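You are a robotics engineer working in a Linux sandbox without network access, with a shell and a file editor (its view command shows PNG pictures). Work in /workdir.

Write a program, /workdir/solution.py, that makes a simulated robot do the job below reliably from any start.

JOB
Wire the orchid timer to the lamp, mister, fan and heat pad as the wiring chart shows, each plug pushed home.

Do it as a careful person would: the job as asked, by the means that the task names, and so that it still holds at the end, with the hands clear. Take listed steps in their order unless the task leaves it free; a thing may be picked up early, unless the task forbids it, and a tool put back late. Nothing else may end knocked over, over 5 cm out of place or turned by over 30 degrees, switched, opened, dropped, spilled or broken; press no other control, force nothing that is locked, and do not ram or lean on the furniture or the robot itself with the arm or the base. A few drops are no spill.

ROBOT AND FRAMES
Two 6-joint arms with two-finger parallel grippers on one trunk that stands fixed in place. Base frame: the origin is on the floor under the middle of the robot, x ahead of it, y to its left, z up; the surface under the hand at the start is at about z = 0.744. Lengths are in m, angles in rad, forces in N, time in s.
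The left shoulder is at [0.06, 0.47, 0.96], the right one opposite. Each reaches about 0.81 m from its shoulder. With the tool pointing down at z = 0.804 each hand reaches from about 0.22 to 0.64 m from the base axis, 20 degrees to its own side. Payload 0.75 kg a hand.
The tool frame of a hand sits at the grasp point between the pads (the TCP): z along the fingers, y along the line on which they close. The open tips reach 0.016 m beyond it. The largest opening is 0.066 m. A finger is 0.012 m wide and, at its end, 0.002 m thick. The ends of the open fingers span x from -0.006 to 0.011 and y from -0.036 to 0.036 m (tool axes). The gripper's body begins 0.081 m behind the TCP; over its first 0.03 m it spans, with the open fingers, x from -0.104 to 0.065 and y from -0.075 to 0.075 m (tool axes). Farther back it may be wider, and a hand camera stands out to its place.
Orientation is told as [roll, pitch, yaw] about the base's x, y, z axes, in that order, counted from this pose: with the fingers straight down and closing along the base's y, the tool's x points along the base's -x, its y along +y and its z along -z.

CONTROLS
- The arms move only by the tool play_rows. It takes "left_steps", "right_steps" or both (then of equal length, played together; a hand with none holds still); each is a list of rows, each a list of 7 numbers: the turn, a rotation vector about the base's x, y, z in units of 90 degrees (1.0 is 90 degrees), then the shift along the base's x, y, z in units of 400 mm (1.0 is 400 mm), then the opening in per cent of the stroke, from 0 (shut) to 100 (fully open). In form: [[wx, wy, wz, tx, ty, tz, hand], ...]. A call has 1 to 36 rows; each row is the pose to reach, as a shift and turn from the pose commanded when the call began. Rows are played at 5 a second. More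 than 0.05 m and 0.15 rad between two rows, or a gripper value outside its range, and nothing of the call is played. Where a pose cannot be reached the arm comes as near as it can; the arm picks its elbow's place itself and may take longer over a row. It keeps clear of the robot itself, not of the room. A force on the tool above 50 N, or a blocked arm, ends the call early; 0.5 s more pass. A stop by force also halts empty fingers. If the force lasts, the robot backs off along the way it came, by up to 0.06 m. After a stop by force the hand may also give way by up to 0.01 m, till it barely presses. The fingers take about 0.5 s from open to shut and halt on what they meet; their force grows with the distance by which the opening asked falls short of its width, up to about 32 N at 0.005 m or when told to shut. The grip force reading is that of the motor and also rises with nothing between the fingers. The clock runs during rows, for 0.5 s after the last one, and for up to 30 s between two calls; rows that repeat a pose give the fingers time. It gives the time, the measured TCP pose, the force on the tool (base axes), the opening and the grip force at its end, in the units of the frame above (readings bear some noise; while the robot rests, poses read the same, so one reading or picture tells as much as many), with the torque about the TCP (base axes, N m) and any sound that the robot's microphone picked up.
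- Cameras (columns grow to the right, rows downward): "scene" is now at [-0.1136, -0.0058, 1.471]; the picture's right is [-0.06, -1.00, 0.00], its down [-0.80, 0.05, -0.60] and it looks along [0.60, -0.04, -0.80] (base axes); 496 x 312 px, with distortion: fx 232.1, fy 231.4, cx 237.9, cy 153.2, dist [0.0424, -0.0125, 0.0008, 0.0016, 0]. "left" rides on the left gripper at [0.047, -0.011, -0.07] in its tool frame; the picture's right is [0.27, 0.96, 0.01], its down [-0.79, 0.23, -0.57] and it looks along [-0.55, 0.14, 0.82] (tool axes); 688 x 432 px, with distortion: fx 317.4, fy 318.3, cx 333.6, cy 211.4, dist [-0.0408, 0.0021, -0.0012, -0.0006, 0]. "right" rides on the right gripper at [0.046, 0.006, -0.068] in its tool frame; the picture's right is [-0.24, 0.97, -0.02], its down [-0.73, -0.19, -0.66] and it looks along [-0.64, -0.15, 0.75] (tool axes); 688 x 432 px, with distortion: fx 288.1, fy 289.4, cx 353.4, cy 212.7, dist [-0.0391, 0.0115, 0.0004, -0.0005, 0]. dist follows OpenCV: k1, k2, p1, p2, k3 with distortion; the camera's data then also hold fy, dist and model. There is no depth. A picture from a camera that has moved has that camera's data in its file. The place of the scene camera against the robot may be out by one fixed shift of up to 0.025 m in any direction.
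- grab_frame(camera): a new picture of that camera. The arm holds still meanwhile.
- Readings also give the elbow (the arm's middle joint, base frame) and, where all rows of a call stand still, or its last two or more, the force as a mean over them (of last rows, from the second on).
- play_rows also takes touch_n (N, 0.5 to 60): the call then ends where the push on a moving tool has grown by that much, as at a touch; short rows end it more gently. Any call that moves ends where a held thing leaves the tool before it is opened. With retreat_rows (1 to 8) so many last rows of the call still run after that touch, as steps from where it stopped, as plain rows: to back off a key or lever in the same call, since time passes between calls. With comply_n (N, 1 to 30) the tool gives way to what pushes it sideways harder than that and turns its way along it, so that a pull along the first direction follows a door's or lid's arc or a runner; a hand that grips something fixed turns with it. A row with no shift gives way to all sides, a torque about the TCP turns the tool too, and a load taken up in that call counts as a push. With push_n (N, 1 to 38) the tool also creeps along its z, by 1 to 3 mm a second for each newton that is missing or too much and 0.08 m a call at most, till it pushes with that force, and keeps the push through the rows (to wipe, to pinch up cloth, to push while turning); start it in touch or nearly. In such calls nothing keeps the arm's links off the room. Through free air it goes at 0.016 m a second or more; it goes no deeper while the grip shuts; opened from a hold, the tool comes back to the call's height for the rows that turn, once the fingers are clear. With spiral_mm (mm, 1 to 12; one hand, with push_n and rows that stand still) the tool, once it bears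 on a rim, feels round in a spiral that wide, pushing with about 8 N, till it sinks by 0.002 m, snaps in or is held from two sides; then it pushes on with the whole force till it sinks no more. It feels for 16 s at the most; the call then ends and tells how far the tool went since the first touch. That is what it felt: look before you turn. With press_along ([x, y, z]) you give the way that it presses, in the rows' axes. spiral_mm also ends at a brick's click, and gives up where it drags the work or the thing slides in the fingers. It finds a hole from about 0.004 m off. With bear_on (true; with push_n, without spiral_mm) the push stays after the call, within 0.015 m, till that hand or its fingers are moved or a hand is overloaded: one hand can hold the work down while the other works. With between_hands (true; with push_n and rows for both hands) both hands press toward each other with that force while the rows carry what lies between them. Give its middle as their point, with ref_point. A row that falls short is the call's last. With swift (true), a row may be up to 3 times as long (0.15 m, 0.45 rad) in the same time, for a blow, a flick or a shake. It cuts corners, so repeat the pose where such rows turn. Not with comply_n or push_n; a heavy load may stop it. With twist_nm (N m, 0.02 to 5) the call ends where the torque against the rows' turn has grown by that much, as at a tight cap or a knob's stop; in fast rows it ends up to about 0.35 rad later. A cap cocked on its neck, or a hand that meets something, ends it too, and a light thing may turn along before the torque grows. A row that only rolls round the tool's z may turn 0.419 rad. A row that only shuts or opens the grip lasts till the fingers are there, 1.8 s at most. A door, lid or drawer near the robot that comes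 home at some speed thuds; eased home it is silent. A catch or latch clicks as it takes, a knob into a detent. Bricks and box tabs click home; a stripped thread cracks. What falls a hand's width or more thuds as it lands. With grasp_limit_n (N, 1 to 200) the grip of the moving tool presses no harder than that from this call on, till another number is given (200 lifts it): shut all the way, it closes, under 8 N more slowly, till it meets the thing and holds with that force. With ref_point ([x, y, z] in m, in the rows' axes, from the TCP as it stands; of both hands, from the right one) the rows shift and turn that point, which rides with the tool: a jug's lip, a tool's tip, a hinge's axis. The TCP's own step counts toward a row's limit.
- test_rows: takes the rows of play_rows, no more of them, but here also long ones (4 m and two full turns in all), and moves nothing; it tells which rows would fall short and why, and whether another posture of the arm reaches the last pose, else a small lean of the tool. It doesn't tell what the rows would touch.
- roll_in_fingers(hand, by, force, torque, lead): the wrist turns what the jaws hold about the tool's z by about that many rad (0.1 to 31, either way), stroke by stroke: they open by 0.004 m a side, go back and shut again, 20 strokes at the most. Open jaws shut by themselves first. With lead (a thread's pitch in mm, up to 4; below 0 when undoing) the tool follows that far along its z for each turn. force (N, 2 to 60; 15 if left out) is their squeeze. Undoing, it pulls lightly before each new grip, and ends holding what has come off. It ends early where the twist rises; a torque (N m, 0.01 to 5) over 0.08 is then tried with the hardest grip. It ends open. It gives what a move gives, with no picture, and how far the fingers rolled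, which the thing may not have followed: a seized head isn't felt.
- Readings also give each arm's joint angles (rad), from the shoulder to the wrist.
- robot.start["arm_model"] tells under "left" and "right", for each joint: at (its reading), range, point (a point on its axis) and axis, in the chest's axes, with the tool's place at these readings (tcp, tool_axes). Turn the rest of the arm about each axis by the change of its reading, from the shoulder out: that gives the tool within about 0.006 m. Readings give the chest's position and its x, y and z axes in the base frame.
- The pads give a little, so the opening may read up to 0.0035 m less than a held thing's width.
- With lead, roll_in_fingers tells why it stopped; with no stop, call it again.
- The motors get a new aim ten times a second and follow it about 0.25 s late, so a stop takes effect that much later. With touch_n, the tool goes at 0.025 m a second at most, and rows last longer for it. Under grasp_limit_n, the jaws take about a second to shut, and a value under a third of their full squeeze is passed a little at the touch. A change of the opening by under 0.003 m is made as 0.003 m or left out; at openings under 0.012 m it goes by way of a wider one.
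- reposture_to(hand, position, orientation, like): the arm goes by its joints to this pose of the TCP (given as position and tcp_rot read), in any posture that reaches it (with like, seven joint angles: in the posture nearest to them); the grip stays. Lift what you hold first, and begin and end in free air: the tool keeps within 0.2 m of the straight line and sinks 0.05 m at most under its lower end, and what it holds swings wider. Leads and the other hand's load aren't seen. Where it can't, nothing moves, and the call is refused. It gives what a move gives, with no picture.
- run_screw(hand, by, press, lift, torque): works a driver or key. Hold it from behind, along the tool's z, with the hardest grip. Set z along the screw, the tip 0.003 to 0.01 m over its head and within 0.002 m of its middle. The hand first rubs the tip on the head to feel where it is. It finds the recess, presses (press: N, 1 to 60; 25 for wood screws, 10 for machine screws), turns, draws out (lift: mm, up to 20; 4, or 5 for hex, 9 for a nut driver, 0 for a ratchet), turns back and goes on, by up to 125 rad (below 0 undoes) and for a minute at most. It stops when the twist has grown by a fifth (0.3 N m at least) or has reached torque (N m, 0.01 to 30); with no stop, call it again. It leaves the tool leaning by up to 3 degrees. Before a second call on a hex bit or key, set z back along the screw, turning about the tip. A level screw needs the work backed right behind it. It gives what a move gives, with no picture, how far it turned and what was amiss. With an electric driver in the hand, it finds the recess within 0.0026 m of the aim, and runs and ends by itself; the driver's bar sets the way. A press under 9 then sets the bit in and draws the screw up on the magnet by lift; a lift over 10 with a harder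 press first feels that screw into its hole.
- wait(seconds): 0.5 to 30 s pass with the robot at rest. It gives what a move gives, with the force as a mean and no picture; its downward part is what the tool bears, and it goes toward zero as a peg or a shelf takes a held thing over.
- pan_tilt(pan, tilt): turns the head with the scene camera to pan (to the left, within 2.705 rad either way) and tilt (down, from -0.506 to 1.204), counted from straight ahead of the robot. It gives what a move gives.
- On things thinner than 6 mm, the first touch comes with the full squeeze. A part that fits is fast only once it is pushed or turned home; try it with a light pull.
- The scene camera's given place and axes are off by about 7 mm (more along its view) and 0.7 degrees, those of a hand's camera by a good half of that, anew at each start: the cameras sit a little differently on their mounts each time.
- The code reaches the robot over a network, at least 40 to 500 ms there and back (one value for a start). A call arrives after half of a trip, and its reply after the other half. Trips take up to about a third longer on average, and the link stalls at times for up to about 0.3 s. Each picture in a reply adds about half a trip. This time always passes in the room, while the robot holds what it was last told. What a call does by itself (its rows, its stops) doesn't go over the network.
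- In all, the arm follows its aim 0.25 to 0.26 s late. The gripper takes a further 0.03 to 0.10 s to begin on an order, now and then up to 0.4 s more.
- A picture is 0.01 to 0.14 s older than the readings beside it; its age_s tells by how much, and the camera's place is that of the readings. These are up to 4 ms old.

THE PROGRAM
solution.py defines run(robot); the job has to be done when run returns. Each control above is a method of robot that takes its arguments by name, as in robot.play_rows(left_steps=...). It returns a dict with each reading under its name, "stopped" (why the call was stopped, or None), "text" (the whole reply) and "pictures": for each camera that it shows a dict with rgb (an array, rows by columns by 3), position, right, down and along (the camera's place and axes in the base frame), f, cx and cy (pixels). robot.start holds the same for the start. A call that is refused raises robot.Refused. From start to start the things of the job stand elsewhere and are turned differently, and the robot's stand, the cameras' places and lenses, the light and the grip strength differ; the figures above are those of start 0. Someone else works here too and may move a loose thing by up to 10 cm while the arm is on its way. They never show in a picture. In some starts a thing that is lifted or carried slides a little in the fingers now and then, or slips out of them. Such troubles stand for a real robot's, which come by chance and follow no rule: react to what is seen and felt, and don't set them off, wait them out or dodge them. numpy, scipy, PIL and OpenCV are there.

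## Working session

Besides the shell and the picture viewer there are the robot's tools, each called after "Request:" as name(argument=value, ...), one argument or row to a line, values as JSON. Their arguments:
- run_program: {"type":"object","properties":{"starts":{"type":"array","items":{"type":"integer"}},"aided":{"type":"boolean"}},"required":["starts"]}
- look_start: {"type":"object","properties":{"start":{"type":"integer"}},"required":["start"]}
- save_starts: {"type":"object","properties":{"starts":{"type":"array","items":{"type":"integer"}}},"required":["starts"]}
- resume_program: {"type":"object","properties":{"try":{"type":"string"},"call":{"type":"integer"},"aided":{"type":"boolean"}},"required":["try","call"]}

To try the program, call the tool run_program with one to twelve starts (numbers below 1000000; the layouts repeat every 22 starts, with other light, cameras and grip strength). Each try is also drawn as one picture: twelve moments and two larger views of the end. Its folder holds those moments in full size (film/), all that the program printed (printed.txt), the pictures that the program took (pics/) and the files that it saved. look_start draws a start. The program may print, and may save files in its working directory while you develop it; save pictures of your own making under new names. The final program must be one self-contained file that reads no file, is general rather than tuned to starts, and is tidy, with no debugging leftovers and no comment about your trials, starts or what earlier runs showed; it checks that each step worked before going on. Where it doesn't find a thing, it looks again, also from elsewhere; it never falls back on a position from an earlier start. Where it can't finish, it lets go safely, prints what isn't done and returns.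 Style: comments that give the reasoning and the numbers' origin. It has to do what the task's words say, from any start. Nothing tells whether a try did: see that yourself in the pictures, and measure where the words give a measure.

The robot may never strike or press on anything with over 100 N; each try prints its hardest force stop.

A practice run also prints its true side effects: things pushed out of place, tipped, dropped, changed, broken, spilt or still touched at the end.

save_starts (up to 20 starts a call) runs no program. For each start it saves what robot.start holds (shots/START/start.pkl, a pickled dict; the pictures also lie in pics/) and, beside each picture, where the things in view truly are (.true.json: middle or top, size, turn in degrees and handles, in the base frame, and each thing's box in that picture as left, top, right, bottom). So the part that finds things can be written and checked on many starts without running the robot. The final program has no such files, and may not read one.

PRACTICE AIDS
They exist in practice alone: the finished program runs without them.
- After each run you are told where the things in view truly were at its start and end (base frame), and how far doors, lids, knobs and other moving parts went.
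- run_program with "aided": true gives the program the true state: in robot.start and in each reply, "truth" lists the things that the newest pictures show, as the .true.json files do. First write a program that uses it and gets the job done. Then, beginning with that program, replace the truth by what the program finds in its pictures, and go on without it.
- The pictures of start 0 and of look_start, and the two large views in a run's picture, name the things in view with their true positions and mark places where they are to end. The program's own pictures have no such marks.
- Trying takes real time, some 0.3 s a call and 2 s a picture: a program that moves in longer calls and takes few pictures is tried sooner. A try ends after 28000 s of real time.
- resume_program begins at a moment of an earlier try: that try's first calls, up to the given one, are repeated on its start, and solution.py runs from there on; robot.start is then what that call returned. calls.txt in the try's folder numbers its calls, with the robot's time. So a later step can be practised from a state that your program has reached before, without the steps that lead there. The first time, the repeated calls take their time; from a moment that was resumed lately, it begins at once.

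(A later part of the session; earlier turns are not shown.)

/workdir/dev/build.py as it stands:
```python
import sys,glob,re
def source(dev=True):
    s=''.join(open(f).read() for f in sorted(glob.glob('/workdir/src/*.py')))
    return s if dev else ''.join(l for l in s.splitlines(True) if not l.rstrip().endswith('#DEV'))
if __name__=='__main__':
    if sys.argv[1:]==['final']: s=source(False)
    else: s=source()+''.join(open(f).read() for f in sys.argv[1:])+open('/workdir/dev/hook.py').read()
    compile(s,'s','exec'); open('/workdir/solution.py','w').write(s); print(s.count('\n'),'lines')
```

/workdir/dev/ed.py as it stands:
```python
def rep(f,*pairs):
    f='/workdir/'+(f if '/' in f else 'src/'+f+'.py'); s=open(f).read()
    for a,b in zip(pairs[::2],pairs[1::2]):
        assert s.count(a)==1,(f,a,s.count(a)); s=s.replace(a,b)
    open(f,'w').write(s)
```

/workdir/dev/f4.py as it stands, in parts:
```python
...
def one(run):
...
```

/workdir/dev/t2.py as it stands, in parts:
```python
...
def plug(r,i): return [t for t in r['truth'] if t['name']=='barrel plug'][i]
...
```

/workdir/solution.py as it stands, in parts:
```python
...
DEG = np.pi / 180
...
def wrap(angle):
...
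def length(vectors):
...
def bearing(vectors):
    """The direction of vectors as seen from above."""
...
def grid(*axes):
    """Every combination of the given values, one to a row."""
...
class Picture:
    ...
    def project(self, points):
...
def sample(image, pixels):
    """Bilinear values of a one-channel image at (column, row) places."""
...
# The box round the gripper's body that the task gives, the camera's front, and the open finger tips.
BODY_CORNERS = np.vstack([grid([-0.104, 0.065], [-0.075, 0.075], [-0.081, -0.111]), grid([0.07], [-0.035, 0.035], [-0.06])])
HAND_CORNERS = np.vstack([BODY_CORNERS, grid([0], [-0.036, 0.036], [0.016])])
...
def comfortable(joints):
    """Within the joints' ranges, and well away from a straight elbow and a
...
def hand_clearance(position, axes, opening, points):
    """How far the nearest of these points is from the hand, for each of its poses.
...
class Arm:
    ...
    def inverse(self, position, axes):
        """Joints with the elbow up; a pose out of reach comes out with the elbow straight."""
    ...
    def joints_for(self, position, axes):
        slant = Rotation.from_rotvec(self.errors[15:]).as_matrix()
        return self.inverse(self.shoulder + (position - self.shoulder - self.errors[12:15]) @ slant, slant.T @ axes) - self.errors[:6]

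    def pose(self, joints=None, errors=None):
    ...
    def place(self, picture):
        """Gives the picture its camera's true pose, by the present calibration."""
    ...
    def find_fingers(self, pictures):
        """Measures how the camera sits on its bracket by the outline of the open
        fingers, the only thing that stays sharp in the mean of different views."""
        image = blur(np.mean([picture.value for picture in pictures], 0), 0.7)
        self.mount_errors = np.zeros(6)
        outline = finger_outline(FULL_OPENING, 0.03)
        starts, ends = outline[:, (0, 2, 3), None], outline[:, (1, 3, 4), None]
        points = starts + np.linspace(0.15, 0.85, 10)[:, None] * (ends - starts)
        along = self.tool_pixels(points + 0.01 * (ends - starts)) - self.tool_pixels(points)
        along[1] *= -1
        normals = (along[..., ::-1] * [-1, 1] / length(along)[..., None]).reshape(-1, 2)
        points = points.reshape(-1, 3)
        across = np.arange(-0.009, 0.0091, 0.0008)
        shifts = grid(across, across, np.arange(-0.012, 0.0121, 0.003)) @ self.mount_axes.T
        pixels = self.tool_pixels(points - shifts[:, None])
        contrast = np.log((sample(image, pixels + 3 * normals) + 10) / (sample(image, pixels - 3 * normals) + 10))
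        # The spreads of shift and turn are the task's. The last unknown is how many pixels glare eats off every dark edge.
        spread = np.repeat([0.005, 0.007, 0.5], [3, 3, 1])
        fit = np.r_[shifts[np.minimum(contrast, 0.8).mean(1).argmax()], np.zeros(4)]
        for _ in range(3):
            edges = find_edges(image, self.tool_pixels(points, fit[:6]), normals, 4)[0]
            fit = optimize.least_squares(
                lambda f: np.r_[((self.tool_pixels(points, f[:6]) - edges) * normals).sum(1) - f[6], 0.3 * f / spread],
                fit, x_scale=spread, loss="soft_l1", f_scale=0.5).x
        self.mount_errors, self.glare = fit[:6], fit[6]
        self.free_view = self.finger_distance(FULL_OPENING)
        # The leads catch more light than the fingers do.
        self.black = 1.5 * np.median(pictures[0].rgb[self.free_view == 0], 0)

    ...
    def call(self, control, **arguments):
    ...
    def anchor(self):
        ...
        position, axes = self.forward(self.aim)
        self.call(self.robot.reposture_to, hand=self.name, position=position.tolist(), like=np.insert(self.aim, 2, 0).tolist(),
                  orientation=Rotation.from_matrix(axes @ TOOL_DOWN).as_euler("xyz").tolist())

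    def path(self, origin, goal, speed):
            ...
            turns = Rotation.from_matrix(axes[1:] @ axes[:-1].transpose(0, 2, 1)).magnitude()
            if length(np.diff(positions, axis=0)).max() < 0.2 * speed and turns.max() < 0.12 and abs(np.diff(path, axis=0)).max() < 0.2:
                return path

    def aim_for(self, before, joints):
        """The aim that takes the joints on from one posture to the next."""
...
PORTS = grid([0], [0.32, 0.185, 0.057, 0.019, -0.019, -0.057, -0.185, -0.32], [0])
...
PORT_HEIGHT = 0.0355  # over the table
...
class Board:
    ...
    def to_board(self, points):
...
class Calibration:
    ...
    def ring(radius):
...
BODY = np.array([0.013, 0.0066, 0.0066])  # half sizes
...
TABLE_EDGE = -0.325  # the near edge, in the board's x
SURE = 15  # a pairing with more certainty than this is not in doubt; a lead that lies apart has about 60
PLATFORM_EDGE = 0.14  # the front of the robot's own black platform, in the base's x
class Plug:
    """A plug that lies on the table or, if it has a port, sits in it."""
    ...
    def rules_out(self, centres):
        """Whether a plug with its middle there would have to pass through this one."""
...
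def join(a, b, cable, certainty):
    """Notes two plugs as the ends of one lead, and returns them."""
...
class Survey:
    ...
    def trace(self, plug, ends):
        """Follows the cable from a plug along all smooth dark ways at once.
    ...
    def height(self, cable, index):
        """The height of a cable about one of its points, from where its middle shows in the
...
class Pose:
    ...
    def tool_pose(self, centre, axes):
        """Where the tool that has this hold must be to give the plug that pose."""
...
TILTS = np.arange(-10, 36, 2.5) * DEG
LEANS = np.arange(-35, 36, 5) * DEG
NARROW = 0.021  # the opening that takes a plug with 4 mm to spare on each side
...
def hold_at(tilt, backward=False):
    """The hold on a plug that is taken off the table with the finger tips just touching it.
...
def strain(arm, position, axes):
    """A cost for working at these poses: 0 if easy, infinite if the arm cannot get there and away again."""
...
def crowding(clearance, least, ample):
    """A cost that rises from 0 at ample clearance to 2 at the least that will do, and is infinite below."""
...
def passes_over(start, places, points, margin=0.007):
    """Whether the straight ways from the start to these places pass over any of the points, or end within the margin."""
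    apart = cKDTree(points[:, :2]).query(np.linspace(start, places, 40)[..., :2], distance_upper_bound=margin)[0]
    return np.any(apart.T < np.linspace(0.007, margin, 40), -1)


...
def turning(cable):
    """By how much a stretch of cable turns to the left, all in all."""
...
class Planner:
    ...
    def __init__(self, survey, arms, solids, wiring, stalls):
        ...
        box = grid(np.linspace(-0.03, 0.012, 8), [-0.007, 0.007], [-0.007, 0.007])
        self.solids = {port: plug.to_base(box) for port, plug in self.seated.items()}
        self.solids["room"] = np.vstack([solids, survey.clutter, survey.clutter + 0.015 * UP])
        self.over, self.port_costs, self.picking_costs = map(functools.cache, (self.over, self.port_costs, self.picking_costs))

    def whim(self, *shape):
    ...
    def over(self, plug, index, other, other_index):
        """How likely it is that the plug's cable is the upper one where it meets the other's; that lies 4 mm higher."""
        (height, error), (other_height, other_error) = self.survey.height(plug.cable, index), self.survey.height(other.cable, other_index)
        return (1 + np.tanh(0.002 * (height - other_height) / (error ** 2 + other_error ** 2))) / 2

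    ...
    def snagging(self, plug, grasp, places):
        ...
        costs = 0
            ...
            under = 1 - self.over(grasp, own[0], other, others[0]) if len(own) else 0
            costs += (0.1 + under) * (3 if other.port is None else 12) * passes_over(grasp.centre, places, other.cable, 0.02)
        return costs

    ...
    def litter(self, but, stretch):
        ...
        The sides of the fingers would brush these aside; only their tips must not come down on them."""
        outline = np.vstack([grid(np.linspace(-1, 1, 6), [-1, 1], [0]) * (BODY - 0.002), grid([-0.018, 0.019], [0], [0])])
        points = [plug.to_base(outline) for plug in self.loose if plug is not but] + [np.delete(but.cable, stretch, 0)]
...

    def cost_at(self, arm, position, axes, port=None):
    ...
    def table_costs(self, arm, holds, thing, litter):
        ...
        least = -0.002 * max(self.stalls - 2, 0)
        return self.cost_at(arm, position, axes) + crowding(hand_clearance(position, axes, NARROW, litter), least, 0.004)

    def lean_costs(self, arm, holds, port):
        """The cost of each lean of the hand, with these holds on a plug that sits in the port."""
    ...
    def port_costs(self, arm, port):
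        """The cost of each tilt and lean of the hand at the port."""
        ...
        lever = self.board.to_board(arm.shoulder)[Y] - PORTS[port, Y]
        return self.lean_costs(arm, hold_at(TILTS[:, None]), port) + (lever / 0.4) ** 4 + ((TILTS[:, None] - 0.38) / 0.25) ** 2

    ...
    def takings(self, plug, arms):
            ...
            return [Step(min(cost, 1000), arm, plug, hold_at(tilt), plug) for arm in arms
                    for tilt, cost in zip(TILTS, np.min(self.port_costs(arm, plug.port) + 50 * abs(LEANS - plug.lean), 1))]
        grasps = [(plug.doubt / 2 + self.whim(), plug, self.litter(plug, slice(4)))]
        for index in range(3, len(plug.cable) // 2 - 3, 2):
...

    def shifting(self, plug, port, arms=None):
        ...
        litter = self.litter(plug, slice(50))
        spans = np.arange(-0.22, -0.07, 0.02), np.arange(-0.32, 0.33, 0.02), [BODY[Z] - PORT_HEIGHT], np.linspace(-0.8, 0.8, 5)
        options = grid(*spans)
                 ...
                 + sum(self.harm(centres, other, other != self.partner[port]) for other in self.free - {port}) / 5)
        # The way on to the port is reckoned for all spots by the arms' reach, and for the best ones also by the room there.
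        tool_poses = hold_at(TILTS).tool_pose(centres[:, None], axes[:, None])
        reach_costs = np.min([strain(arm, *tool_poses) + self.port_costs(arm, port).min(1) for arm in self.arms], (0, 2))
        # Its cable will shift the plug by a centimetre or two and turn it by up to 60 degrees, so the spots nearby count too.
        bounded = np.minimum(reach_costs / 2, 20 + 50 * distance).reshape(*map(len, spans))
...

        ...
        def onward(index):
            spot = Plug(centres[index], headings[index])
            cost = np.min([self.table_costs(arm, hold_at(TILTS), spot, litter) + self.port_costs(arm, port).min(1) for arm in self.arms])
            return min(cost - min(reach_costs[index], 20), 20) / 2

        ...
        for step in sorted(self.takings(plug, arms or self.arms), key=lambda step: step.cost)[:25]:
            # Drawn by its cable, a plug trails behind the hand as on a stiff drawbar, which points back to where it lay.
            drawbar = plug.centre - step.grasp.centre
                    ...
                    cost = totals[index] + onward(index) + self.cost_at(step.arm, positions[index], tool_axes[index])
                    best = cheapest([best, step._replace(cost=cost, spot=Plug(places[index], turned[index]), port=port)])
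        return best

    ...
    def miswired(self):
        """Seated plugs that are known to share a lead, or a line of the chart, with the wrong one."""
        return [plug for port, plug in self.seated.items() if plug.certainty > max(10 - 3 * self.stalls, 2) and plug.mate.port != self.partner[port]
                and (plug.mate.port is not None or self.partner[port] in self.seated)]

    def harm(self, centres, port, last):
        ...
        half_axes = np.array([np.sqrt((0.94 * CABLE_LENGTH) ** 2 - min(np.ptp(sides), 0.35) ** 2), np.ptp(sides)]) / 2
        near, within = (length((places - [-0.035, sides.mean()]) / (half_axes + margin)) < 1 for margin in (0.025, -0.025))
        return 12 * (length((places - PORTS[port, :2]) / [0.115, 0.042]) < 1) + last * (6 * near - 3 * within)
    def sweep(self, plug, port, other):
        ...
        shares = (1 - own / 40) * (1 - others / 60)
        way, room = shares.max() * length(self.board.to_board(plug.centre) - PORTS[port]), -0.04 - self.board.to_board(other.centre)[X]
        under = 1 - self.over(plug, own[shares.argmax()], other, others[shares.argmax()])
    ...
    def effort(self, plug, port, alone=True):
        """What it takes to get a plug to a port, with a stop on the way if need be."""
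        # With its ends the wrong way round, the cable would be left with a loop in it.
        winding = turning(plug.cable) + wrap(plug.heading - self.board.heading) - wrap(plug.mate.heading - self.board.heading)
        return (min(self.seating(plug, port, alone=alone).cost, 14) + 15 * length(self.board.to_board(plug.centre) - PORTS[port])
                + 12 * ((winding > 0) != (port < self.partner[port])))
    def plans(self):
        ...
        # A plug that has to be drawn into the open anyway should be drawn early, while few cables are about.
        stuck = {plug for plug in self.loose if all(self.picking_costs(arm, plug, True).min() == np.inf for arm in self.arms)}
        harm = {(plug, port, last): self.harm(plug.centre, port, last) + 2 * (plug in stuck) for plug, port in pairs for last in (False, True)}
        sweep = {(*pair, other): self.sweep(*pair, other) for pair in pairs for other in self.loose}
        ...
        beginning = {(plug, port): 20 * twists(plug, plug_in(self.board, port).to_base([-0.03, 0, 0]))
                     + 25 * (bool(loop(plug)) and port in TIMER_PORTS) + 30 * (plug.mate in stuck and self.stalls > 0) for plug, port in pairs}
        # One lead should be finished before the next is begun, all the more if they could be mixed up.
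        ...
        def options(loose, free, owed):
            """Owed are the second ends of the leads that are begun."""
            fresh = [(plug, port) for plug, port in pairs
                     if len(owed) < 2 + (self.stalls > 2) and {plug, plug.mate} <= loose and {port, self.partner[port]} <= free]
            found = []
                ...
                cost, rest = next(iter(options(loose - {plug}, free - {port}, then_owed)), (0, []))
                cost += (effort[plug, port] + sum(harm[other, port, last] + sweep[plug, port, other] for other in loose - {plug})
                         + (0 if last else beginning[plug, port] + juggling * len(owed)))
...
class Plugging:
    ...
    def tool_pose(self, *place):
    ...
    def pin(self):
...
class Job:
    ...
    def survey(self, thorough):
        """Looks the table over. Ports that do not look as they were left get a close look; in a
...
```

```bash
cd /workdir && cat src/g_job.py
```

```text
# ---------------------------------------------------------------- a held plug at its port

def spoke(count):
    """Directions across the port's axis, each turned on by the golden angle; the first is down."""
    return np.array([np.sin(2.4 * count), -np.cos(2.4 * count)])


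class Plugging:
    """Works a held plug into a port, or out of it. Places are those of the pin's tip,
    counted from the port's mouth along the board's axes."""

    def __init__(self, arm, hold, board, port, lean):
        self.arm, self.hold, self.board, self.lean = arm, hold, board, lean
        self.mouth = board.to_base(board.ports[port]) - 0.0008 * UP  # the 5 mm pin lies at the bottom of a 6.5 mm hole
        self.tip = np.array([PIN_TIP * board.scale, 0, 0])
        self.snapped = False

    def tool_pose(self, *place):
        return self.hold.tool_pose(self.mouth + self.board.axes @ (place - self.tip), self.board.axes @ turn(X, -self.lean))

    def pin(self):
        return (self.arm.point(self.hold.point(self.tip)) - self.mouth) @ self.board.axes

    def play(self, aim, rows):
        """Goes over to a new aim, listening for the plug. Tells whether the arm got through."""
        reply = self.arm.play(np.linspace(self.arm.aim, aim, rows + 1)[1:])
        self.snapped |= "snap" in reply["text"] or "click" in reply["text"]
        return not reply["stopped"]

    def press(self, force, line):
        """Presses with this force, with the pin aimed at this line. Aiming deeper would not do:
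        the joints differ so in stiffness that the force would point far off the axis. So each
        joint is led by just what its share of the force takes."""
        arm, point = self.arm, self.hold.point(self.tip)
        aim = arm.aim_for(arm.joints, arm.joints_for(*self.tool_pose(self.pin()[X] + np.copysign(0.002, force[X]), *line)))
        # An arm that trails its aim by 0.08 m counts as blocked. Short of that, the force
        # is turned toward the line from the shoulder, along which the arm is stiff.
        forces = force + force[X] * grid([0], -arm.side * np.arange(0, 0.8, 0.02), [0])
        aims = aim + np.array([arm.bend(point, self.board.axes @ each) for each in forces])
        through = self.play(aims[np.maximum(length(arm.pose(aims)[0] - arm.pose()[0]), 0.07).argmin()], 2)
        note("push", arm=arm.name, force=force[X], tip=self.pin(), felt=arm.force @ self.board.axes, lag=arm.aim - arm.joints, steer=force * [0, 1, 1], offset=line)  #DEV
        return through

    def ease(self):
        self.play(self.arm.joints + self.arm.lead(self.arm.joints, 0), 5)
        note("ease", tip=self.pin(), felt=self.arm.force @ self.board.axes)  #DEV

    def find_mouth(self):
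        """Brings the pin up lightly and, if it bears on the housing, feels
        round in a spiral till it sinks in. Tells whether it did."""
        self.arm.settle(*self.tool_pose(-0.003, 0, 0), 0.002)
        aside = np.zeros(2)  # the sideways force, which builds up while the pin is off its line
        for count in range(22):
            line = 0.0007 * np.sqrt(max(count - 4, 0)) * spoke(count)
            aside = np.clip(aside + (line - self.pin()[1:]) * [300, 500], -4, 4)
            self.press(np.r_[min(count, 5), aside], line)
            if self.pin()[X] > 0.002 and length(self.pin()[1:]) < 0.005:
                return True
        return False

    def rock(self, sense, limit):
        """Pushes (sense 1) or pulls (-1) till the plug snaps in or the pin is past the limit, harder each time that
        it sticks. As a person would, it rocks the plug meanwhile, which keeps the pin from wedging in its bore."""
        force, hardest = 5, 0
        for count in range(32):
            pin = self.pin()
            if self.snapped or sense * (pin[X] - limit) > 0 or length(pin[1:]) > 0.007:
                return
            # Sideways the hand follows the pin. Up and down the plug can pivot between the pads, so it follows only half.
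            line = pin[1:] * [1, 0.5] + 0.0012 * spoke(count)
            aside = np.clip(1500 * (line - pin[1:]), -3, 3)
            if not self.press(np.r_[sense * force, aside], line):
                return
            # The arm stops itself at a reading of 50 N, which includes its joints' friction.
            hardest = max(hardest, length(self.arm.force))
            if force < 35 and hardest < 45 and sense * (self.pin()[X] - pin[X]) < 0.001:
                force += 1.5

    def push_home(self):
        """A plug snaps in at a depth of 10 mm, under some 10 to 25 N. The
        readings run ahead by up to 3 mm; by more only if the fingers slip."""
        if self.find_mouth():
            self.rock(1, 0.015)
        if not self.snapped: note("in", call=self.arm.look().call)  #DEV
        self.ease()

    def back_out(self):
        self.rock(-1, 0.002)
        self.arm.move(*self.tool_pose(min(self.pin()[X], -0.015), 0, 0), 0.05)


# ---------------------------------------------------------------- the job

class Job:
    def __init__(self, robot):
        self.robot = robot
        self.arms = left, right = Arm(robot, "left"), Arm(robot, "right")
        left.other, right.other = right, left
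        self.board = self.wiring = self.views = None
        self.plugs = []  # as last seen, or as last left
        self.wired = []  # the plugs of finished leads, as they were when finished
        self.snapped = {}  # the ports in which a plug was heard to snap home, with its lean

    # Getting about.

    def solids(self):
        platform = grid([PLATFORM_EDGE], np.arange(-0.6, 0.6, 0.01), [0.84])
        return np.vstack([platform, board_solids(self.board)]) if self.board else platform

    def travel(self, arm, goal, speed=0.16):
        """Takes an arm to these joints, with a detour toward the robot if the straight
        way passes close to something. The other arm makes way first."""
        if goal is not arm.rest:
            self.park(arm.other)
        solids = self.solids()

        def clearances(way):
            path = np.vstack([arm.path(a, b, 0.15) for a, b in zip([arm.joints] + way, way)])
            return hand_clearance(*arm.pose(path), arm.opening, solids)

        way, direct = [goal], clearances([goal])
        enough = min(0.02, direct[0] - 0.002, direct[-1] - 0.002)
        if direct.min() < enough:
            position, axes = arm.forward((arm.joints + goal) / 2)
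            detours = arm.inverse(position + grid([0, -0.05, -0.1, -0.15], [0], [0, 0.04]), axes)
            detours = detours[comfortable(detours) & (arm.rearmost(detours) > KEEP_OUT)]
            way = max([way] + [[detour, goal] for detour in detours], key=lambda way: min(clearances(way).min(), enough))
            note("detour", room=clearances(way).min(), direct=direct.min(), enough=enough)  #DEV
        for posture in way:
            arm.go(posture, speed)

    def park(self, arm):
        if abs(arm.joints - arm.rest).max() > 0.1:
            self.travel(arm, arm.rest)
        if arm.adrift:
            arm.anchor()

    def look_from(self, arm, joints):
        arm.opening = FULL_OPENING
        if arm.adrift:
            self.park(arm)
        self.travel(arm, joints)
        return arm.look()

    # Finding things.

    def scene_views(self):
        """Pictures from the head: as it stands, and then turned this way and that."""
        for pose in (None, (0.0, 0.8), (0.25, 0.95), (-0.25, 0.95), (0.0, 0.6)):
            if pose:
                self.robot.pan_tilt(pan=pose[0], tilt=pose[1])
            yield Picture(self.robot.grab_frame(camera="scene")["pictures"]["scene"])

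    def calibrate(self, rough):
        """Calibrates both arms on the ports of a board that is roughly known. Tells whether that worked."""
        calibration = Calibration(rough, self.arms)
        self.board = rough
        for arm in self.arms:
            pictures, used = [], 0
            while used < 8:
                views = calibration.telling_views(arm, [picture.joints for picture in pictures], 3)
                if not views or len(pictures) >= 18:
                    self.park(arm)
                    return False
                pictures += [self.look_from(arm, joints) for joints in views]
                arm.find_fingers(pictures)
                used = calibration.fit(arm, pictures)
                self.board = calibration.board
        return True

    def chart_views(self, scene):
        yield scene
        for arm in self.arms:
            yield self.look_from(arm, chart_view(arm, self.board))
            self.park(arm)
        yield from self.scene_views()

    def get_bearings(self):
        for arm in self.arms:
            self.park(arm)
        for scene in self.scene_views():
            rough = find_board(scene)
            if rough and self.calibrate(rough):
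                break
        else:
            raise Trouble("the timer and its ports were not found")
        self.wiring = next(filter(None, (read_chart(picture, self.board) for picture in self.chart_views(scene))), None)
        if not self.wiring:
            raise Trouble("the wiring chart could not be read")
        self.views = survey_views(self.arms, self.board)
        note("cal", board=self.board.values, arms=[(a.errors, a.mount_errors, a.glare, a.black) for a in self.arms], wiring=self.wiring)  #DEV

    def look_at(self, plug, arms, holds):
        """A picture of a plug from a little above and aside of where one of
        these arms would have one of these holds on it. Returns the arm as well."""
        views, solids = [], self.solids()
        for arm, hold in itertools.product(arms, holds):
            position, axes = hold.tool_pose(plug.centre, plug.axes)
            places = position + 0.02 * UP + grid([0, 0.015, 0.03], [-0.045, -0.025, 0, 0.025, 0.045], [-0.045]) @ axes.T
            joints = arm.joints_for(places, axes)
            ends = arm.would_see(joints[:, None], plug.to_base(grid([TAIL, 0, PIN_TIP], [0], [0])))
            merit = (10 * comfortable(joints) + 300 * np.minimum(hand_clearance(places, axes, FULL_OPENING, solids), 0.012)
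                     + np.minimum(sample(arm.free_view, ends).min(1) / 30, 1) + 20 * abs(plug.to_plug(places)[:, Y]))
            views += [(value + 0.2 * np.random.random(), arm, posture) for value, posture in zip(merit, joints)]
        _, arm, joints = max(views, key=lambda view: view[0])
        return arm, self.look_from(arm, joints)

    def gap(self, plug):
        """How far a plug in its port is seen to stand out; infinite if there is none."""
        arm, picture = self.look_at(plug_in(self.board, plug.port), self.arms, map(hold_at, TILTS[6::3]))
        pose, share = fit_plug(arm, [picture], Pose(plug.centre, plug.axes),
                               np.diag([0.004, 0.0005, 0.0005, 0.2, 0.08, 0.05]), self.board.scale)
        note("home", arm=arm.name, port=plug.port, call=picture.call, gap=-plug.to_plug(pose.centre)[X], share=share, centre=pose.centre, axes=pose.axes)  #DEV
        return -plug.to_plug(pose.centre)[X] if share > 0.45 else np.inf

    def survey(self, thorough):
        """Looks the table over. Ports that do not look as they were left get a close look; in a
        thorough survey all filled ones do. Returns the survey and the plugs that are in but not home."""
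        # The arm that is already out looks first.
        order = sorted(self.views, key=lambda view: -abs(view[0].joints - view[0].rest).max())
        survey = Survey(self.board, [(arm, self.look_from(arm, joints)) for arm, joints in order])
        seated = []
        for port in range(len(PORTS)):
            plug = plug_in(self.board, port, self.snapped.get(port, 0.0))
            filled = port in self.snapped
            if (filled and thorough) or survey.shows(plug) != filled:
                gap = self.gap(plug)
                filled = gap < np.inf
                # The close look is good to about 2 mm.
                if gap > 0.004:
                    self.snapped.pop(port, None)
            if filled:
                seated.append(plug)
        # A lead that was surely wired right stays in mind, even if one survey makes something else of it.
        self.wired = [plug for plug in self.plugs + self.wired if plug.certainty > SURE
                      and {plug.port, plug.mate.port} in map(set, self.wiring) and {plug.port, plug.mate.port} <= set(self.snapped)]
        survey.pair_up(seated, self.plugs + self.wired)
        self.plugs = survey.plugs
        note("survey", views=[(a.name, p.call) for (a, _), p in zip(order, survey.pictures)], plugs=[(p.centre, p.heading, p.port, self.plugs.index(p.mate), p.certainty, p.cable, p.doubt, p.lean, p.sight) for p in self.plugs])  #DEV
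        return survey, [plug for plug in seated if plug.port not in self.snapped]

    # Handling a plug.

    def locate(self, arm, plug, pictures):
        """Takes a plug's pose from close pictures. Its cable may hold it nose down, or another one prop it up."""
        spread = np.diag([0.003, 0.003, 0, 0.2, 0.25, 0.12])
        spread[Z, :3] = 0.006 * plug.sight @ plug.axes
        pose, share = fit_plug(arm, pictures, Pose(plug.centre, plug.axes), spread, self.board.scale)
        note("fit", arm=arm.name, centre=pose.centre, axes=pose.axes, share=share, calls=[p.call for p in pictures])  #DEV
        if share < 0.45:
            raise Trouble("a plug was not where it had been seen")
        plug.centre, (plug.heading, plug.pitch) = pose.centre, pose.angles()

    def pick(self, arm, plug, hold, pictures):
        """Takes a plug, closing in on it by sight. Returns the hold that it got."""
        position, axes = hold.tool_pose(plug.centre, plug.axes)
        if abs(arm.joints_for(position, axes) - arm.joints).max() > 0.6:
            self.travel(arm, arm.joints_for(position + 0.05 * UP, axes))
        arm.opening = NARROW
        for height in (0.018, 0.002):
            arm.settle(*hold.tool_pose(plug.centre + height * UP, plug.axes), 0.0015)
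            pictures.append(arm.look())
            self.locate(arm, plug, pictures)
        arm.move(*hold.tool_pose(plug.centre - 0.001 * UP, plug.axes))
        arm.grip(0)
        if not 0.009 < arm.width < 0.0185:
            raise Trouble("the fingers did not close on the plug alone")
        hold = Pose(plug.centre, plug.axes).in_tool(*arm.pose())
        # The pads have centred the plug and squared it up.
        along = hold.axes[:, X] * [1, 0, 1] / length(hold.axes[::2, X])
        across = [0, np.sign(hold.axes[Y, Y]), 0]
        note("hold", arm=arm.name, centre=hold.centre, axes=hold.axes, width=arm.width)  #DEV
        return Pose(hold.centre * [1, 0, 1], np.array([along, across, np.cross(along, across)]).T)

    def drag(self, step):
        """Draws a plug along the table by its cable, with the fingers passing just over the other leads."""
        arm = step.arm
        (start, start_axes), (end, end_axes) = (step.hold.tool_pose(place.centre, place.axes) for place in (step.grasp, step.spot))
        arm.opening = NARROW
        self.travel(arm, arm.joints_for(start + 0.05 * UP, start_axes))
        arm.settle(start + 0.012 * UP, start_axes, 0.002)
        arm.move(start - 0.0005 * UP, start_axes, 0.06)
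        # On the 4 mm cable this is a grip of some 4 N, too light to tear it.
        arm.grip(0.0025)
        note("pinch", arm=arm.name, width=arm.width, call=arm.look().call)  #DEV
        if arm.width > 0.0065:
            raise Trouble("the fingers did not close on the cable alone")
        arm.move(start + 0.016 * UP, start_axes, 0.06)
        arm.move(end + 0.016 * UP, end_axes, 0.06)
        arm.move(end + 0.002 * UP, end_axes, 0.06)

    def rise(self, arm, extra=0.0):
        """Backs off along the fingers and upward, by some extra height if there is room for it."""
        position, axes = arm.pose()
        lower, higher = position + 0.025 * (UP - axes[:, Z]) + np.outer([0, extra], UP)
        roomy = hand_clearance(higher, axes, NARROW, self.solids()) > 0.01 and comfortable(arm.joints_for(higher, axes))
        arm.move(higher if roomy else lower, axes, 0.1)

    def check_hold(self, arm, hold):
        """The hold as the hand's camera shows it. Between the pads a plug can slide and pitch."""
        picture = arm.look()
        # A plug that its twisted cable had stood on edge is held across its corners, 17 mm wide instead of 12.
        roll = np.r_[0, 0, 0, np.pi / 4 * (arm.width > 0.0145), 0, 0]
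        pose, share = fit_plug(arm, [picture], hold.moved(roll).in_base(*arm.pose(picture.joints)),
                               np.diag([0.003, 0.0003, 0.002, 0.005, 0.12, 0.005]), self.board.scale)
        seen = pose.in_tool(*arm.pose(picture.joints))  #DEV
        note("check", arm=arm.name, call=picture.call, before=(hold.centre, hold.axes), centre=seen.centre, axes=seen.axes, share=share)  #DEV
        if share < 0.45 or arm.width < 0.009:
            raise Trouble("a plug slipped in the fingers")
        return pose.moved(-roll).in_tool(*arm.pose(picture.joints))

    def lay_down(self, step):
        position, axes = step.hold.tool_pose(step.spot.centre, step.spot.axes)
        self.travel(step.arm, step.arm.joints_for(position + 0.045 * UP, axes), 0.12)
        step.arm.move(position + 0.002 * UP, axes, 0.06)
        step.plug.centre, step.plug.heading = step.spot.centre, step.spot.heading

    def seat(self, planner, step, hold):
        arm, plug = step.arm, step.plug
        for _ in range(3):
            plugging = Plugging(arm, hold, self.board, step.port, planner.lean_for(arm, hold, step.port))
            self.travel(arm, arm.joints_for(*plugging.tool_pose(-0.03, 0, 0.025)), 0.12)
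            arm.settle(*plugging.tool_pose(-0.012, 0, 0), 0.002)
            note("front", arm=arm.name, port=step.port, tilt=np.arctan2(hold.axes[Z, X], -hold.axes[X, X]), lean=plugging.lean)  #DEV
            before = plugging.pin()
            hold = plugging.hold = self.check_hold(arm, hold)
            if length(plugging.pin() - before) < 0.003:
                break
        plugging.push_home()
        if not plugging.snapped:
            plugging.back_out()
            raise Trouble("a plug did not snap home")
        self.snapped[step.port] = plugging.lean
        plug.centre, plug.heading, plug.port = plug_in(self.board, step.port).centre, self.board.heading, step.port

    def carry(self, planner, step, pictures):
        arm, plug = step.arm, step.plug
        hold = self.pick(arm, plug, step.hold, pictures)
        if plug.port is not None:
            self.snapped.pop(plug.port, None)
            Plugging(arm, hold, self.board, plug.port, plug.lean).back_out()
            plug.port = None
        try:
            self.rise(arm)
            if step.direct:
                self.seat(planner, step, hold)
        finally:
            if plug.port is None and arm.width > 0.001:
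                self.lay_down(step)

    def carry_out(self, planner, step):
        """Whatever happens, it ends with the plug set down and the fingers clear of it."""
        arm, plug, pictures = step.arm, step.plug, []
        if step.grasp is plug:
            pictures.append(self.look_at(plug, [arm], [step.hold])[1])
            self.locate(arm, plug, pictures)
            step = planner.amended(step)
        print(LOG[0], arm.name[0], step.port if step.direct and step.grasp is plug else "pull" if plug.port is not None else "shift" if step.grasp is plug else "drag", end="; ")  #DEV
        note("step", arm=arm.name, port=step.port, direct=step.direct and step.grasp is plug, plug=(plug.centre, plug.heading, plug.port), grasp=step.grasp.centre, spot=(step.spot.centre, step.spot.heading), cost=step.cost)  #DEV
        try:
            if step.grasp is plug:
                self.carry(planner, step, pictures)
            else:
                self.drag(step)
        finally:
            if arm.opening < NARROW:
                arm.grip(NARROW)
            if arm.opening == NARROW:
                # A wired loop may stand higher than the ports, and would catch a finger that left aslant.
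                self.rise(arm, 0.04)

    def work(self):
        """Looks, does one step, and looks again, until all plugs are seen to be home and rightly paired."""
        self.get_bearings()
        stalls, most = 0, -1
        while stalls < 12:
            stalls, most = (0, len(self.snapped)) if len(self.snapped) > most else (stalls + 0.5, most)
            if stalls > 1:
                self.views = survey_views(self.arms, self.board)
            gc.collect()  # a survey takes 50 MB, which the planner's caches would keep
            try:
                survey, faulty = self.survey(thorough=stalls >= 2 or len(self.snapped) == len(PORTS))
                planner = Planner(survey, self.arms, self.solids(), self.wiring, stalls)
                faulty += planner.miswired()
                if len(self.snapped) == len(PORTS) and not faulty:
                    return
                self.carry_out(planner, planner.next_step(faulty))
            except (Trouble, ValueError) as trouble:  # the latter from a fit that got nothing to work on
                stalls += 0.5
                print(f"Looking again: {trouble}.")
                note("trouble", text=str(trouble))  #DEV
        raise Trouble("over a dozen steps in a row got no further")

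    def withdraw(self):
        """Takes both hands clear, with a second try for an arm that is stopped on its way."""
        for arm in 2 * self.arms:
            try:
                self.park(arm)
            except Trouble as trouble:
                print(f"Not yet clear: {trouble}.")


def run(robot):
    job = Job(robot)
    try:
        job.work()
        print("All eight plugs are home, as the chart shows.")
    except (Trouble, ValueError) as trouble:
        undone = [name for port, name in enumerate(PORT_NAMES) if port not in job.snapped]
        print(f"Not finished: {trouble}. Still without a plug that is home: {', '.join(undone) or 'no port, but the pairing is in doubt'}.")
    finally:
        job.withdraw()
```

```bash
cd /workdir && sed -n 205,220p src/c_board.py; echo ------; sed -n 1,12p src/c_chart.py; echo ------; sed -n '94,103p;115,119p;182,186p;270,275p;287,291p;323,327p;333,355p' src/d_leads.py
```

```text
def board_solids(board):
    """Points, 8 mm apart, on those sides of the board and its units that a hand may meet."""
    def span(low, high):
        return np.linspace(low, high, int((high - low) / 0.008) + 2)

    def ring(radius):
        return radius * turn(Z, span(0, 2 * np.pi * radius) / radius)[..., X]

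    parts = [grid([-0.006], span(-0.37, 0.37), [-0.033, -0.021])]
    for middle, half in [(0, 0.083)] + [(side, 0.036) for side in PORTS[UNIT_PORTS, Y]]:
        parts.append(grid([0], span(middle - half, middle + half), [-0.005, 0.012, 0.032]))
    parts += [ring(0.042) + centre for centre in grid([0.05], [0.25, 0.29], [0.16, 0.19, 0.22])]  # the lamp's head, however bent
    parts += [grid([0.05], [0.32], span(0.03, 0.22)),  # its stem
              ring(0.03) + [0.04, 0.185, 0.07], ring(0.03) + [0.04, 0.185, 0.105], ring(0.008) + [0.04, 0.185, 0.125],  # the mister
              ring(0.045)[:, ::-1] + [0.04, -0.185, 0.075]]  # the fan
    return board.to_base(np.vstack(parts))
------

# ---------------------------------------------------------------- the chart

def chart_view(arm, board):
    """The posture that has the place behind the timer, where the chart stands, farthest from the fingers."""
    options = grid(np.arange(-45, 46, 7.5) * DEG + board.heading, np.arange(20, 61, 5) * DEG, np.arange(-30, 31, 15) * DEG,
                   [-0.2, -0.12], np.array([0, 0.08, 0.16]) * arm.side, [0.26, 0.32])
    axes, position = hand_axes(*options[:, :3].T), board.to_base(options[:, 3:])
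    joints = arm.joints_for(position, axes)
    joints = joints[comfortable(joints) & board.well_clear(position, axes)]
    diagram = board.to_base(grid([0.23], np.linspace(-0.22, 0.22, 9), [-0.03, 0.11]))
    return joints[sample(arm.free_view, arm.would_see(joints[:, None], diagram)).min(1).argmax()]
------
        plug = Plug(tried[fine.argmax(), :3], wrap(tried[fine.argmax(), 3]))
        plug.sight = (picture.position - plug.centre) / (picture.position - plug.centre)[Z]
        # Beside another cable it can be unclear which end is which; then both readings are kept.
        scores[plug.rules_out(centres) & ((np.cos(headings - plug.heading) > -0.7) | (scores < scores.max() - 0.08))] = 0
        colour = cv2.getRectSubPix(picture.rgb, (5, 5), tuple(picture.project(plug.centre))).mean((0, 1))
        # The log odds of a plug against a knot of cables or a shadow, by logistic regression on labelled pictures.
        odds = (plug_cues(picture, dark, plug.centre[None], plug.axes[None], scale)[:, 0] @ [12.2, 3.5, 8.9, 1.7, 9.5, -14.6]
                - 10 * np.ptp(colour) / (colour.max() + 10) - 13)
        plug.doubt = 4 * np.logaddexp(0, 1.5 - odds)
        if plug.doubt < 25:

def survey_views(arms, board):
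    """Few views from above that together show the table before the board, as (arm, joints). They differ from call to call."""
    cells = board.to_base(grid(np.arange(-0.36, -0.015, 0.02), np.arange(-0.48, 0.49, 0.02), [-PORT_HEIGHT]))
    middle = np.all(abs(board.to_board(cells)[:, :2] - [-0.15, 0]) < [0.1, 0.37], 1)
                weight[level] += lifted[..., 1]
        # Over the table's edge and under the robot's platform a cable may or may not be.
        unknown = (self.board.to_board(self.cells)[..., X] < TABLE_EDGE) | (self.cells[..., X] < PLATFORM_EDGE + 0.01) | (weight[2] < 1e-6)
        dark = total / np.maximum(weight, 1e-6)
        dark[:, unknown] = np.outer(np.arange(self.SHAPE[0]) == 2, np.clip(dark[2, unknown], 0.6, 0.75))
                continue
            rest = unapply(turn(Z, heading)[:, None], tails[1:] - points[:, None])
            total = (cost[:, None] + (rest[..., Y] / 0.003) ** 2 + 4 * wrap(arrivals - heading[:, None]) ** 2
                     + 0.15 * abs(rest[..., Z]) / self.LEVEL + ((step * self.STEP + rest[..., X] - CABLE_LENGTH) / 0.005) ** 2)
            total[length(rest[..., :2]) > 0.006] = np.inf
            for other, state, least in zip(others, total.argmin(0), total.min(0)):
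        offsets, slants, weights = [], [], []
        for picture, dark, quality in zip(self.pictures, self.darks, self.qualities):
            profiles = np.maximum(sample(dark, picture.project(points[:, None] + steps[:, None] * across[:, None])) - 0.4, 1e-9)
            sight = picture.position - points
            offsets.append(profiles @ steps / profiles.sum(1))
        for index in best:
            *_, a, b, cable = leads[index]
            margin, before = most - max(total for total, chosen, _ in choices if index not in chosen), known.get((a, b), 0)
            self.plugs += join(a, b, cable, max(margin - before, min(margin, before)))
            a.cost = b.cost = 70 - leads[index][1] + before / 2  #DEV
        self.found = list(ends)  #DEV
        same = {plug: old for plug in ends for old in earlier if plug.port == old.port
                and length(plug.centre - old.centre) < 0.01 and abs(wrap(plug.heading - old.heading)) < 25 * DEG}
        known = {(a, b): min(same[a].certainty, 30) for a, b in itertools.combinations(same, 2) if same[a].mate is same[b]}
        # The board's front edge is a dark line, too.
        self.discount([self.board.to_base(grid([-0.011], np.linspace(-0.38, 0.38, 40), [z])) for z in (-0.035, -0.028, -0.021, -0.014)])
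        # Wired leads are taken off the map first; that leaves fewer crossings at which to go astray.
        for a, b in known:
            cost, cable = self.trace(a, [b]).get(b, (np.inf, None)) if b in seated and known[a, b] > SURE else (np.inf, None)
            if cost < 40:
                self.plugs += join(a, b, cable, 30)
                a.cost = b.cost = cost  #DEV
        self.discount([plug.cable for plug in self.plugs])
        self.match([plug for plug in ends if not plug.mate], known)
        # Where a lead's other end is hidden, the cable's length tells about where it is.
        for plug in ends:
            if (plug in seated or (plug.doubt < 7 and len(self.plugs) < len(PORTS))) and not any(map(plug.clashes, self.plugs)):
                self.discount([other.cable for other in self.plugs])
                cable = self.trace(plug, [])[None][1]
                along = (cable[-1] - cable[-4]) * [1, 1, 0]
                hidden = Plug(cable[-1] - TAIL * along / length(along), bearing(along))
                hidden.doubt = np.inf
                self.plugs += join(plug, hidden, cable, 0.0)
```

```bash
cd /workdir && cat > dev/wrapit.py <<'EOF'
exec(open('dev/ed.py').read())
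def brk(f, before, after, indent):
    """break line between the two texts"""
    rep(f, before + ' ' + after, before + '\n' + ' ' * indent + after)
brk('b_arm', '[-0.081, -0.111]),', 'grid([0.07]', 26)
rep('b_arm', '''        return self.inverse(self.shoulder + (position - self.shoulder - self.errors[12:15]) @ slant, slant.T @ axes) - self.errors[:6]''',
 '''        return self.inverse(self.shoulder + (position - self.shoulder - self.errors[12:15]) @ slant,
                            slant.T @ axes) - self.errors[:6]''',
 '''        # The spreads of shift and turn are the task's. The last unknown is how many pixels glare eats off every dark edge.''',
 '''        # The spreads of shift and turn are the task's. The last unknown is the pixels that glare eats off a dark edge.''',
 '''        self.call(self.robot.reposture_to, hand=self.name, position=position.tolist(), like=np.insert(self.aim, 2, 0).tolist(),
''', '''        self.call(self.robot.reposture_to, hand=self.name, position=position.tolist(),
                  like=np.insert(self.aim, 2, 0).tolist(),
''',
 '''            if length(np.diff(positions, axis=0)).max() < 0.2 * speed and turns.max() < 0.12 and abs(np.diff(path, axis=0)).max() < 0.2:''',
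 '''            if (length(np.diff(positions, axis=0)).max() < 0.2 * speed and turns.max() < 0.12
                    and abs(np.diff(path, axis=0)).max() < 0.2):''')
rep('c_board', '''    parts += [ring(0.042) + centre for centre in grid([0.05], [0.25, 0.29], [0.16, 0.19, 0.22])]  # the lamp's head, however bent
''', '''    # The lamp's head, however it is bent.
    parts += [ring(0.042) + centre for centre in grid([0.05], [0.25, 0.29], [0.16, 0.19, 0.22])]
''', '''              ring(0.03) + [0.04, 0.185, 0.07], ring(0.03) + [0.04, 0.185, 0.105], ring(0.008) + [0.04, 0.185, 0.125],  # the mister
''', '''              ring(0.03) + [0.04, 0.185, 0.07], ring(0.03) + [0.04, 0.185, 0.105],  # the mister
              ring(0.008) + [0.04, 0.185, 0.125],  # its nozzle
''')
rep('c_chart', '''np.arange(20, 61, 5) * DEG, np.arange(-30, 31, 15) * DEG,
                   [-0.2''', '''np.arange(20, 61, 5) * DEG,
                   np.arange(-30, 31, 15) * DEG, [-0.2''')
brk('d_leads', 'scores[plug.rules_out(centres)', '& ((np.cos', 15)
rep('d_leads', '''scale)[:, 0] @ [12.2, 3.5, 8.9, 1.7, 9.5, -14.6]
                - 10 *''', '''scale)[:, 0]
                @ [12.2, 3.5, 8.9, 1.7, 9.5, -14.6] - 10 *''')
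brk('d_leads', 'before the board, as (arm, joints).', 'They differ', 4)
rep('d_leads', '''        unknown = (self.board.to_board(self.cells)[..., X] < TABLE_EDGE) | (self.cells[..., X] < PLATFORM_EDGE + 0.01) | (weight[2] < 1e-6)''',
 '''        unknown = ((self.board.to_board(self.cells)[..., X] < TABLE_EDGE) | (self.cells[..., X] < PLATFORM_EDGE + 0.01)
                   | (weight[2] < 1e-6))''')
brk('d_leads', '/ self.LEVEL', '+ ((step * self.STEP + rest', 21)
rep('d_leads', 'profiles = np.maximum(sample(dark, picture.project(points[:, None] + steps', 'profiles = np.maximum(\n                sample(dark, picture.project(points[:, None] + steps',
 '''margin, before = most - max(total for total, chosen, _ in choices if index not in chosen), known.get((a, b), 0)''',
 '''margin = most - max(total for total, chosen, _ in choices if index not in chosen)
            before = known.get((a, b), 0)''')
brk('d_leads', 'itertools.combinations(same, 2)', 'if same[a].mate', 17)
brk('d_leads', '40), [z]))', 'for z in (-0.035', 23)
rep('d_leads', '''cost, cable = self.trace(a, [b]).get(b, (np.inf, None)) if b in seated and known[a, b] > SURE else (np.inf, None)''',
 '''cost, cable = (self.trace(a, [b]).get(b, (np.inf, None)) if b in seated and known[a, b] > SURE
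                           else (np.inf, None))''',
 '''            if (plug in seated or (plug.doubt < 7 and len(self.plugs) < len(PORTS))) and not any(map(plug.clashes, self.plugs)):''',
 '''            if ((plug in seated or (plug.doubt < 7 and len(self.plugs) < len(PORTS)))
                    and not any(map(plug.clashes, self.plugs))):''')
rep('f_plan', '''from the start to these places pass over any of the points, or end within the margin."""''', '''from the start to these places pass over
    any of the points, or end within the margin of one."""''',
 '''self.picking_costs = map(functools.cache, (self''', '''self.picking_costs = map(
            functools.cache, (self''',
 '''        (height, error), (other_height, other_error) = self.survey.height(plug.cable, index), self.survey.height(other.cable, other_index)''',
 '''        height, error = self.survey.height(plug.cable, index)
        other_height, other_error = self.survey.height(other.cable, other_index)''',
 '''costs += (0.1 + under) * (3 if other.port is None else 12) * passes_over(grasp.centre, places, other.cable, 0.02)''',
 '''costs += ((0.1 + under) * (3 if other.port is None else 12)
                      * passes_over(grasp.centre, places, other.cable, 0.02))''')
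brk('f_plan', '* (BODY - 0.002),', 'grid([-0.018', 29)
rep('f_plan', '''return self.cost_at(arm, position, axes) + crowding(hand_clearance(position, axes, NARROW, litter), least, 0.004)''',
 '''return (self.cost_at(arm, position, axes)
                + crowding(hand_clearance(position, axes, NARROW, litter), least, 0.004))''',
 '''return self.lean_costs(arm, hold_at(TILTS[:, None]), port) + (lever / 0.4) ** 4 + ((TILTS[:, None] - 0.38) / 0.25) ** 2''',
 '''return (self.lean_costs(arm, hold_at(TILTS[:, None]), port) + (lever / 0.4) ** 4
                + ((TILTS[:, None] - 0.38) / 0.25) ** 2)''',
 '''                    for tilt, cost in zip(TILTS, np.min(self.port_costs(arm, plug.port) + 50 * abs(LEANS - plug.lean), 1))]''',
 '''                    for tilt, cost in zip(TILTS, np.min(self.port_costs(arm, plug.port)
                                                        + 50 * abs(LEANS - plug.lean), 1))]''',
 '''spans = np.arange(-0.22, -0.07, 0.02), np.arange(-0.32, 0.33, 0.02), [BODY[Z] - PORT_HEIGHT], np.linspace(-0.8, 0.8, 5)''',
 '''spans = (np.arange(-0.22, -0.07, 0.02), np.arange(-0.32, 0.33, 0.02), [BODY[Z] - PORT_HEIGHT],
                 np.linspace(-0.8, 0.8, 5))''',
 '''        # The way on to the port is reckoned for all spots by the arms' reach, and for the best ones also by the room there.''',
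 '''        # The way on to the port is reckoned for all spots by the arms' reach, for the best ones also by the room there.''',
 '''        # Its cable will shift the plug by a centimetre or two and turn it by up to 60 degrees, so the spots nearby count too.''',
 '''        # Its cable will shift the plug by 1 or 2 cm and turn it by up to 60 degrees, so the spots nearby count too.''')
brk('f_plan', 'strain(arm, *tool_poses) + self.port_costs(arm, port).min(1)', 'for arm in', 30)
brk('f_plan', 'spot, litter) + self.port_costs(arm, port).min(1)', 'for arm in', 27)
rep('f_plan', '''            # Drawn by its cable, a plug trails behind the hand as on a stiff drawbar, which points back to where it lay.''',
 '''            # Drawn by its cable, a plug trails the hand as on a stiff drawbar, which points back to where it lay.''')
brk('f_plan', 'spot=Plug(places[index], turned[index]),', 'port=port', 57)
brk('f_plan', 'for port, plug in self.seated.items()', 'if plug.certainty > max', 16)
brk('f_plan', '(half_axes + margin)) < 1', 'for margin', 24)
rep('f_plan', '''        way, room = shares.max() * length(self.board.to_board(plug.centre) - PORTS[port]), -0.04 - self.board.to_board(other.centre)[X]''',
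 '''        way = shares.max() * length(self.board.to_board(plug.centre) - PORTS[port])
        room = -0.04 - self.board.to_board(other.centre)[X]''',
 '''winding = turning(plug.cable) + wrap(plug.heading - self.board.heading) - wrap(plug.mate.heading - self.board.heading)''',
 '''winding = (turning(plug.cable) + wrap(plug.heading - self.board.heading)
                   - wrap(plug.mate.heading - self.board.heading))''')
brk('f_plan', 'alone=alone).cost, 14)', '+ 15 *', 16)
brk('f_plan', 'stuck = {plug for plug in self.loose', 'if all', 17)
brk('f_plan', '+ 2 * (plug in stuck)', 'for plug, port', 16)
brk('f_plan', 'self.stalls > 0)', 'for plug, port in pairs}', 21)
rep('f_plan', '''            fresh = [(plug, port) for plug, port in pairs
                     if len(owed) < 2 + (self.stalls > 2) and {plug''', '''            fresh = [(plug, port) for plug, port in pairs if len(owed) < 2 + (self.stalls > 2)
                     and {plug''')
brk('f_plan', 'cost += (effort[plug, port]', '+ sum(', 25)
brk('g_job', '(place - self.tip),', 'self.board.axes @ turn', 35)
rep('g_job', '''        aim = arm.aim_for(arm.joints, arm.joints_for(*self.tool_pose(self.pin()[X] + np.copysign(0.002, force[X]), *line)))''',
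 '''        depth = self.pin()[X] + np.copysign(0.002, force[X])
        aim = arm.aim_for(arm.joints, arm.joints_for(*self.tool_pose(depth, *line)))''')
brk('g_job', 'for detour in detours],', 'key=lambda', 22)
brk('g_job', 'merit = (10 * comfortable(joints)', '+ 300', 21)
brk('g_job', 'in map(set, self.wiring)', 'and {plug.port', 22)
rep('g_job', '''        (start, start_axes), (end, end_axes) = (step.hold.tool_pose(place.centre, place.axes) for place in (step.grasp, step.spot))''',
 '''        start, start_axes = step.hold.tool_pose(step.grasp.centre, step.grasp.axes)
        end, end_axes = step.hold.tool_pose(step.spot.centre, step.spot.axes)''',
 '''        print(f"Not finished: {trouble}. Still without a plug that is home: {', '.join(undone) or 'no port, but the pairing is in doubt'}.")''',
 '''        print(f"Not finished: {trouble}. Still without a plug that is home: "
              f"{', '.join(undone) or 'no port, but the pairing is in doubt'}.")''')
EOF
python3 dev/wrapit.py && python3 dev/build.py final && awk 'length>120' solution.py; python3 - <<'EOF'
import ast,difflib
a=ast.unparse(ast.parse(open('/workdir/dev/final_042.py').read())).splitlines()
b=ast.unparse(ast.parse(open('/workdir/solution.py').read())).splitlines()
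print('\n'.join(l for l in difflib.unified_diff(a,b,n=0,lineterm='')))
EOF
grep -n "DEV\|note(\|LOG\|open(\|truth" solution.py
```

```text
1954 lines
            grasp = Plug([*plug.cable[index, :2], self.table + BODY[Z]], bearing(plug.cable[index - 1] - plug.cable[index + 1]))
        # If a lead's ends are crossed, the first takes the second along; better to a unit than in among the timer's plugs.
            # Sideways the hand follows the pin. Up and down the plug can pivot between the pads, so it follows only half.
--- 
+++ 
@@ -712 +712,2 @@
-    """Few views from above that together show the table before the board, as (arm, joints). They differ from call to call."""
+    """Few views from above that together show the table before the board, as (arm, joints).
+    They differ from call to call."""
@@ -904 +905,2 @@
-            margin, before = (most - max((total for total, chosen, _ in choices if index not in chosen)), known.get((a, b), 0))
+            margin = most - max((total for total, chosen, _ in choices if index not in chosen))
+            before = known.get((a, b), 0)
@@ -1050 +1052,2 @@
-    """Whether the straight ways from the start to these places pass over any of the points, or end within the margin."""
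+    """Whether the straight ways from the start to these places pass over
+    any of the points, or end within the margin of one."""
@@ -1096 +1099,2 @@
-        (height, error), (other_height, other_error) = (self.survey.height(plug.cable, index), self.survey.height(other.cable, other_index))
+        height, error = self.survey.height(plug.cable, index)
+        other_height, other_error = self.survey.height(other.cable, other_index)
@@ -1251 +1255,2 @@
-        way, room = (shares.max() * length(self.board.to_board(plug.centre) - PORTS[port]), -0.04 - self.board.to_board(other.centre)[X])
+        way = shares.max() * length(self.board.to_board(plug.centre) - PORTS[port])
+        room = -0.04 - self.board.to_board(other.centre)[X]
@@ -1347 +1352,2 @@
-        aim = arm.aim_for(arm.joints, arm.joints_for(*self.tool_pose(self.pin()[X] + np.copysign(0.002, force[X]), *line)))
+        depth = self.pin()[X] + np.copysign(0.002, force[X])
+        aim = arm.aim_for(arm.joints, arm.joints_for(*self.tool_pose(depth, *line)))
@@ -1561 +1567,2 @@
-        (start, start_axes), (end, end_axes) = (step.hold.tool_pose(place.centre, place.axes) for place in (step.grasp, step.spot))
+        start, start_axes = step.hold.tool_pose(step.grasp.centre, step.grasp.axes)
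+        end, end_axes = step.hold.tool_pose(step.spot.centre, step.spot.axes)
```

```bash
cd /workdir && python3 - <<'EOF'
exec(open('dev/ed.py').read())
rep('f_plan','self.table + BODY[Z]], bearing(plug.cable[index - 1]','self.table + BODY[Z]],\n                         bearing(plug.cable[index - 1]',
"# If a lead's ends are crossed, the first takes the second along; better to a unit than in among the timer's plugs.",
"# If a lead's ends cross, the first takes the second along; better to a unit than in among the timer's plugs.")
rep('g_job',"# Sideways the hand follows the pin. Up and down the plug can pivot between the pads, so it follows only half.",
"# Sideways the hand follows the pin; up and down only by half, since the plug can pivot between the pads.")
EOF
python3 dev/build.py final && awk 'length>120' solution.py; python3 - <<'EOF'
import ast,difflib
a=ast.unparse(ast.parse(open('/workdir/dev/final_042.py').read())).splitlines()
b=ast.unparse(ast.parse(open('/workdir/solution.py').read())).splitlines()
print(sum(1 for l in difflib.unified_diff(a,b,n=0,lineterm='') if l.startswith('@@')))
EOF
cp -r src dev/src_043; cp solution.py dev/final_043.py; md5sum solution.py
```

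```text
1955 lines
7
0a7cbedb2788d847687751148f3d1270  solution.py
```

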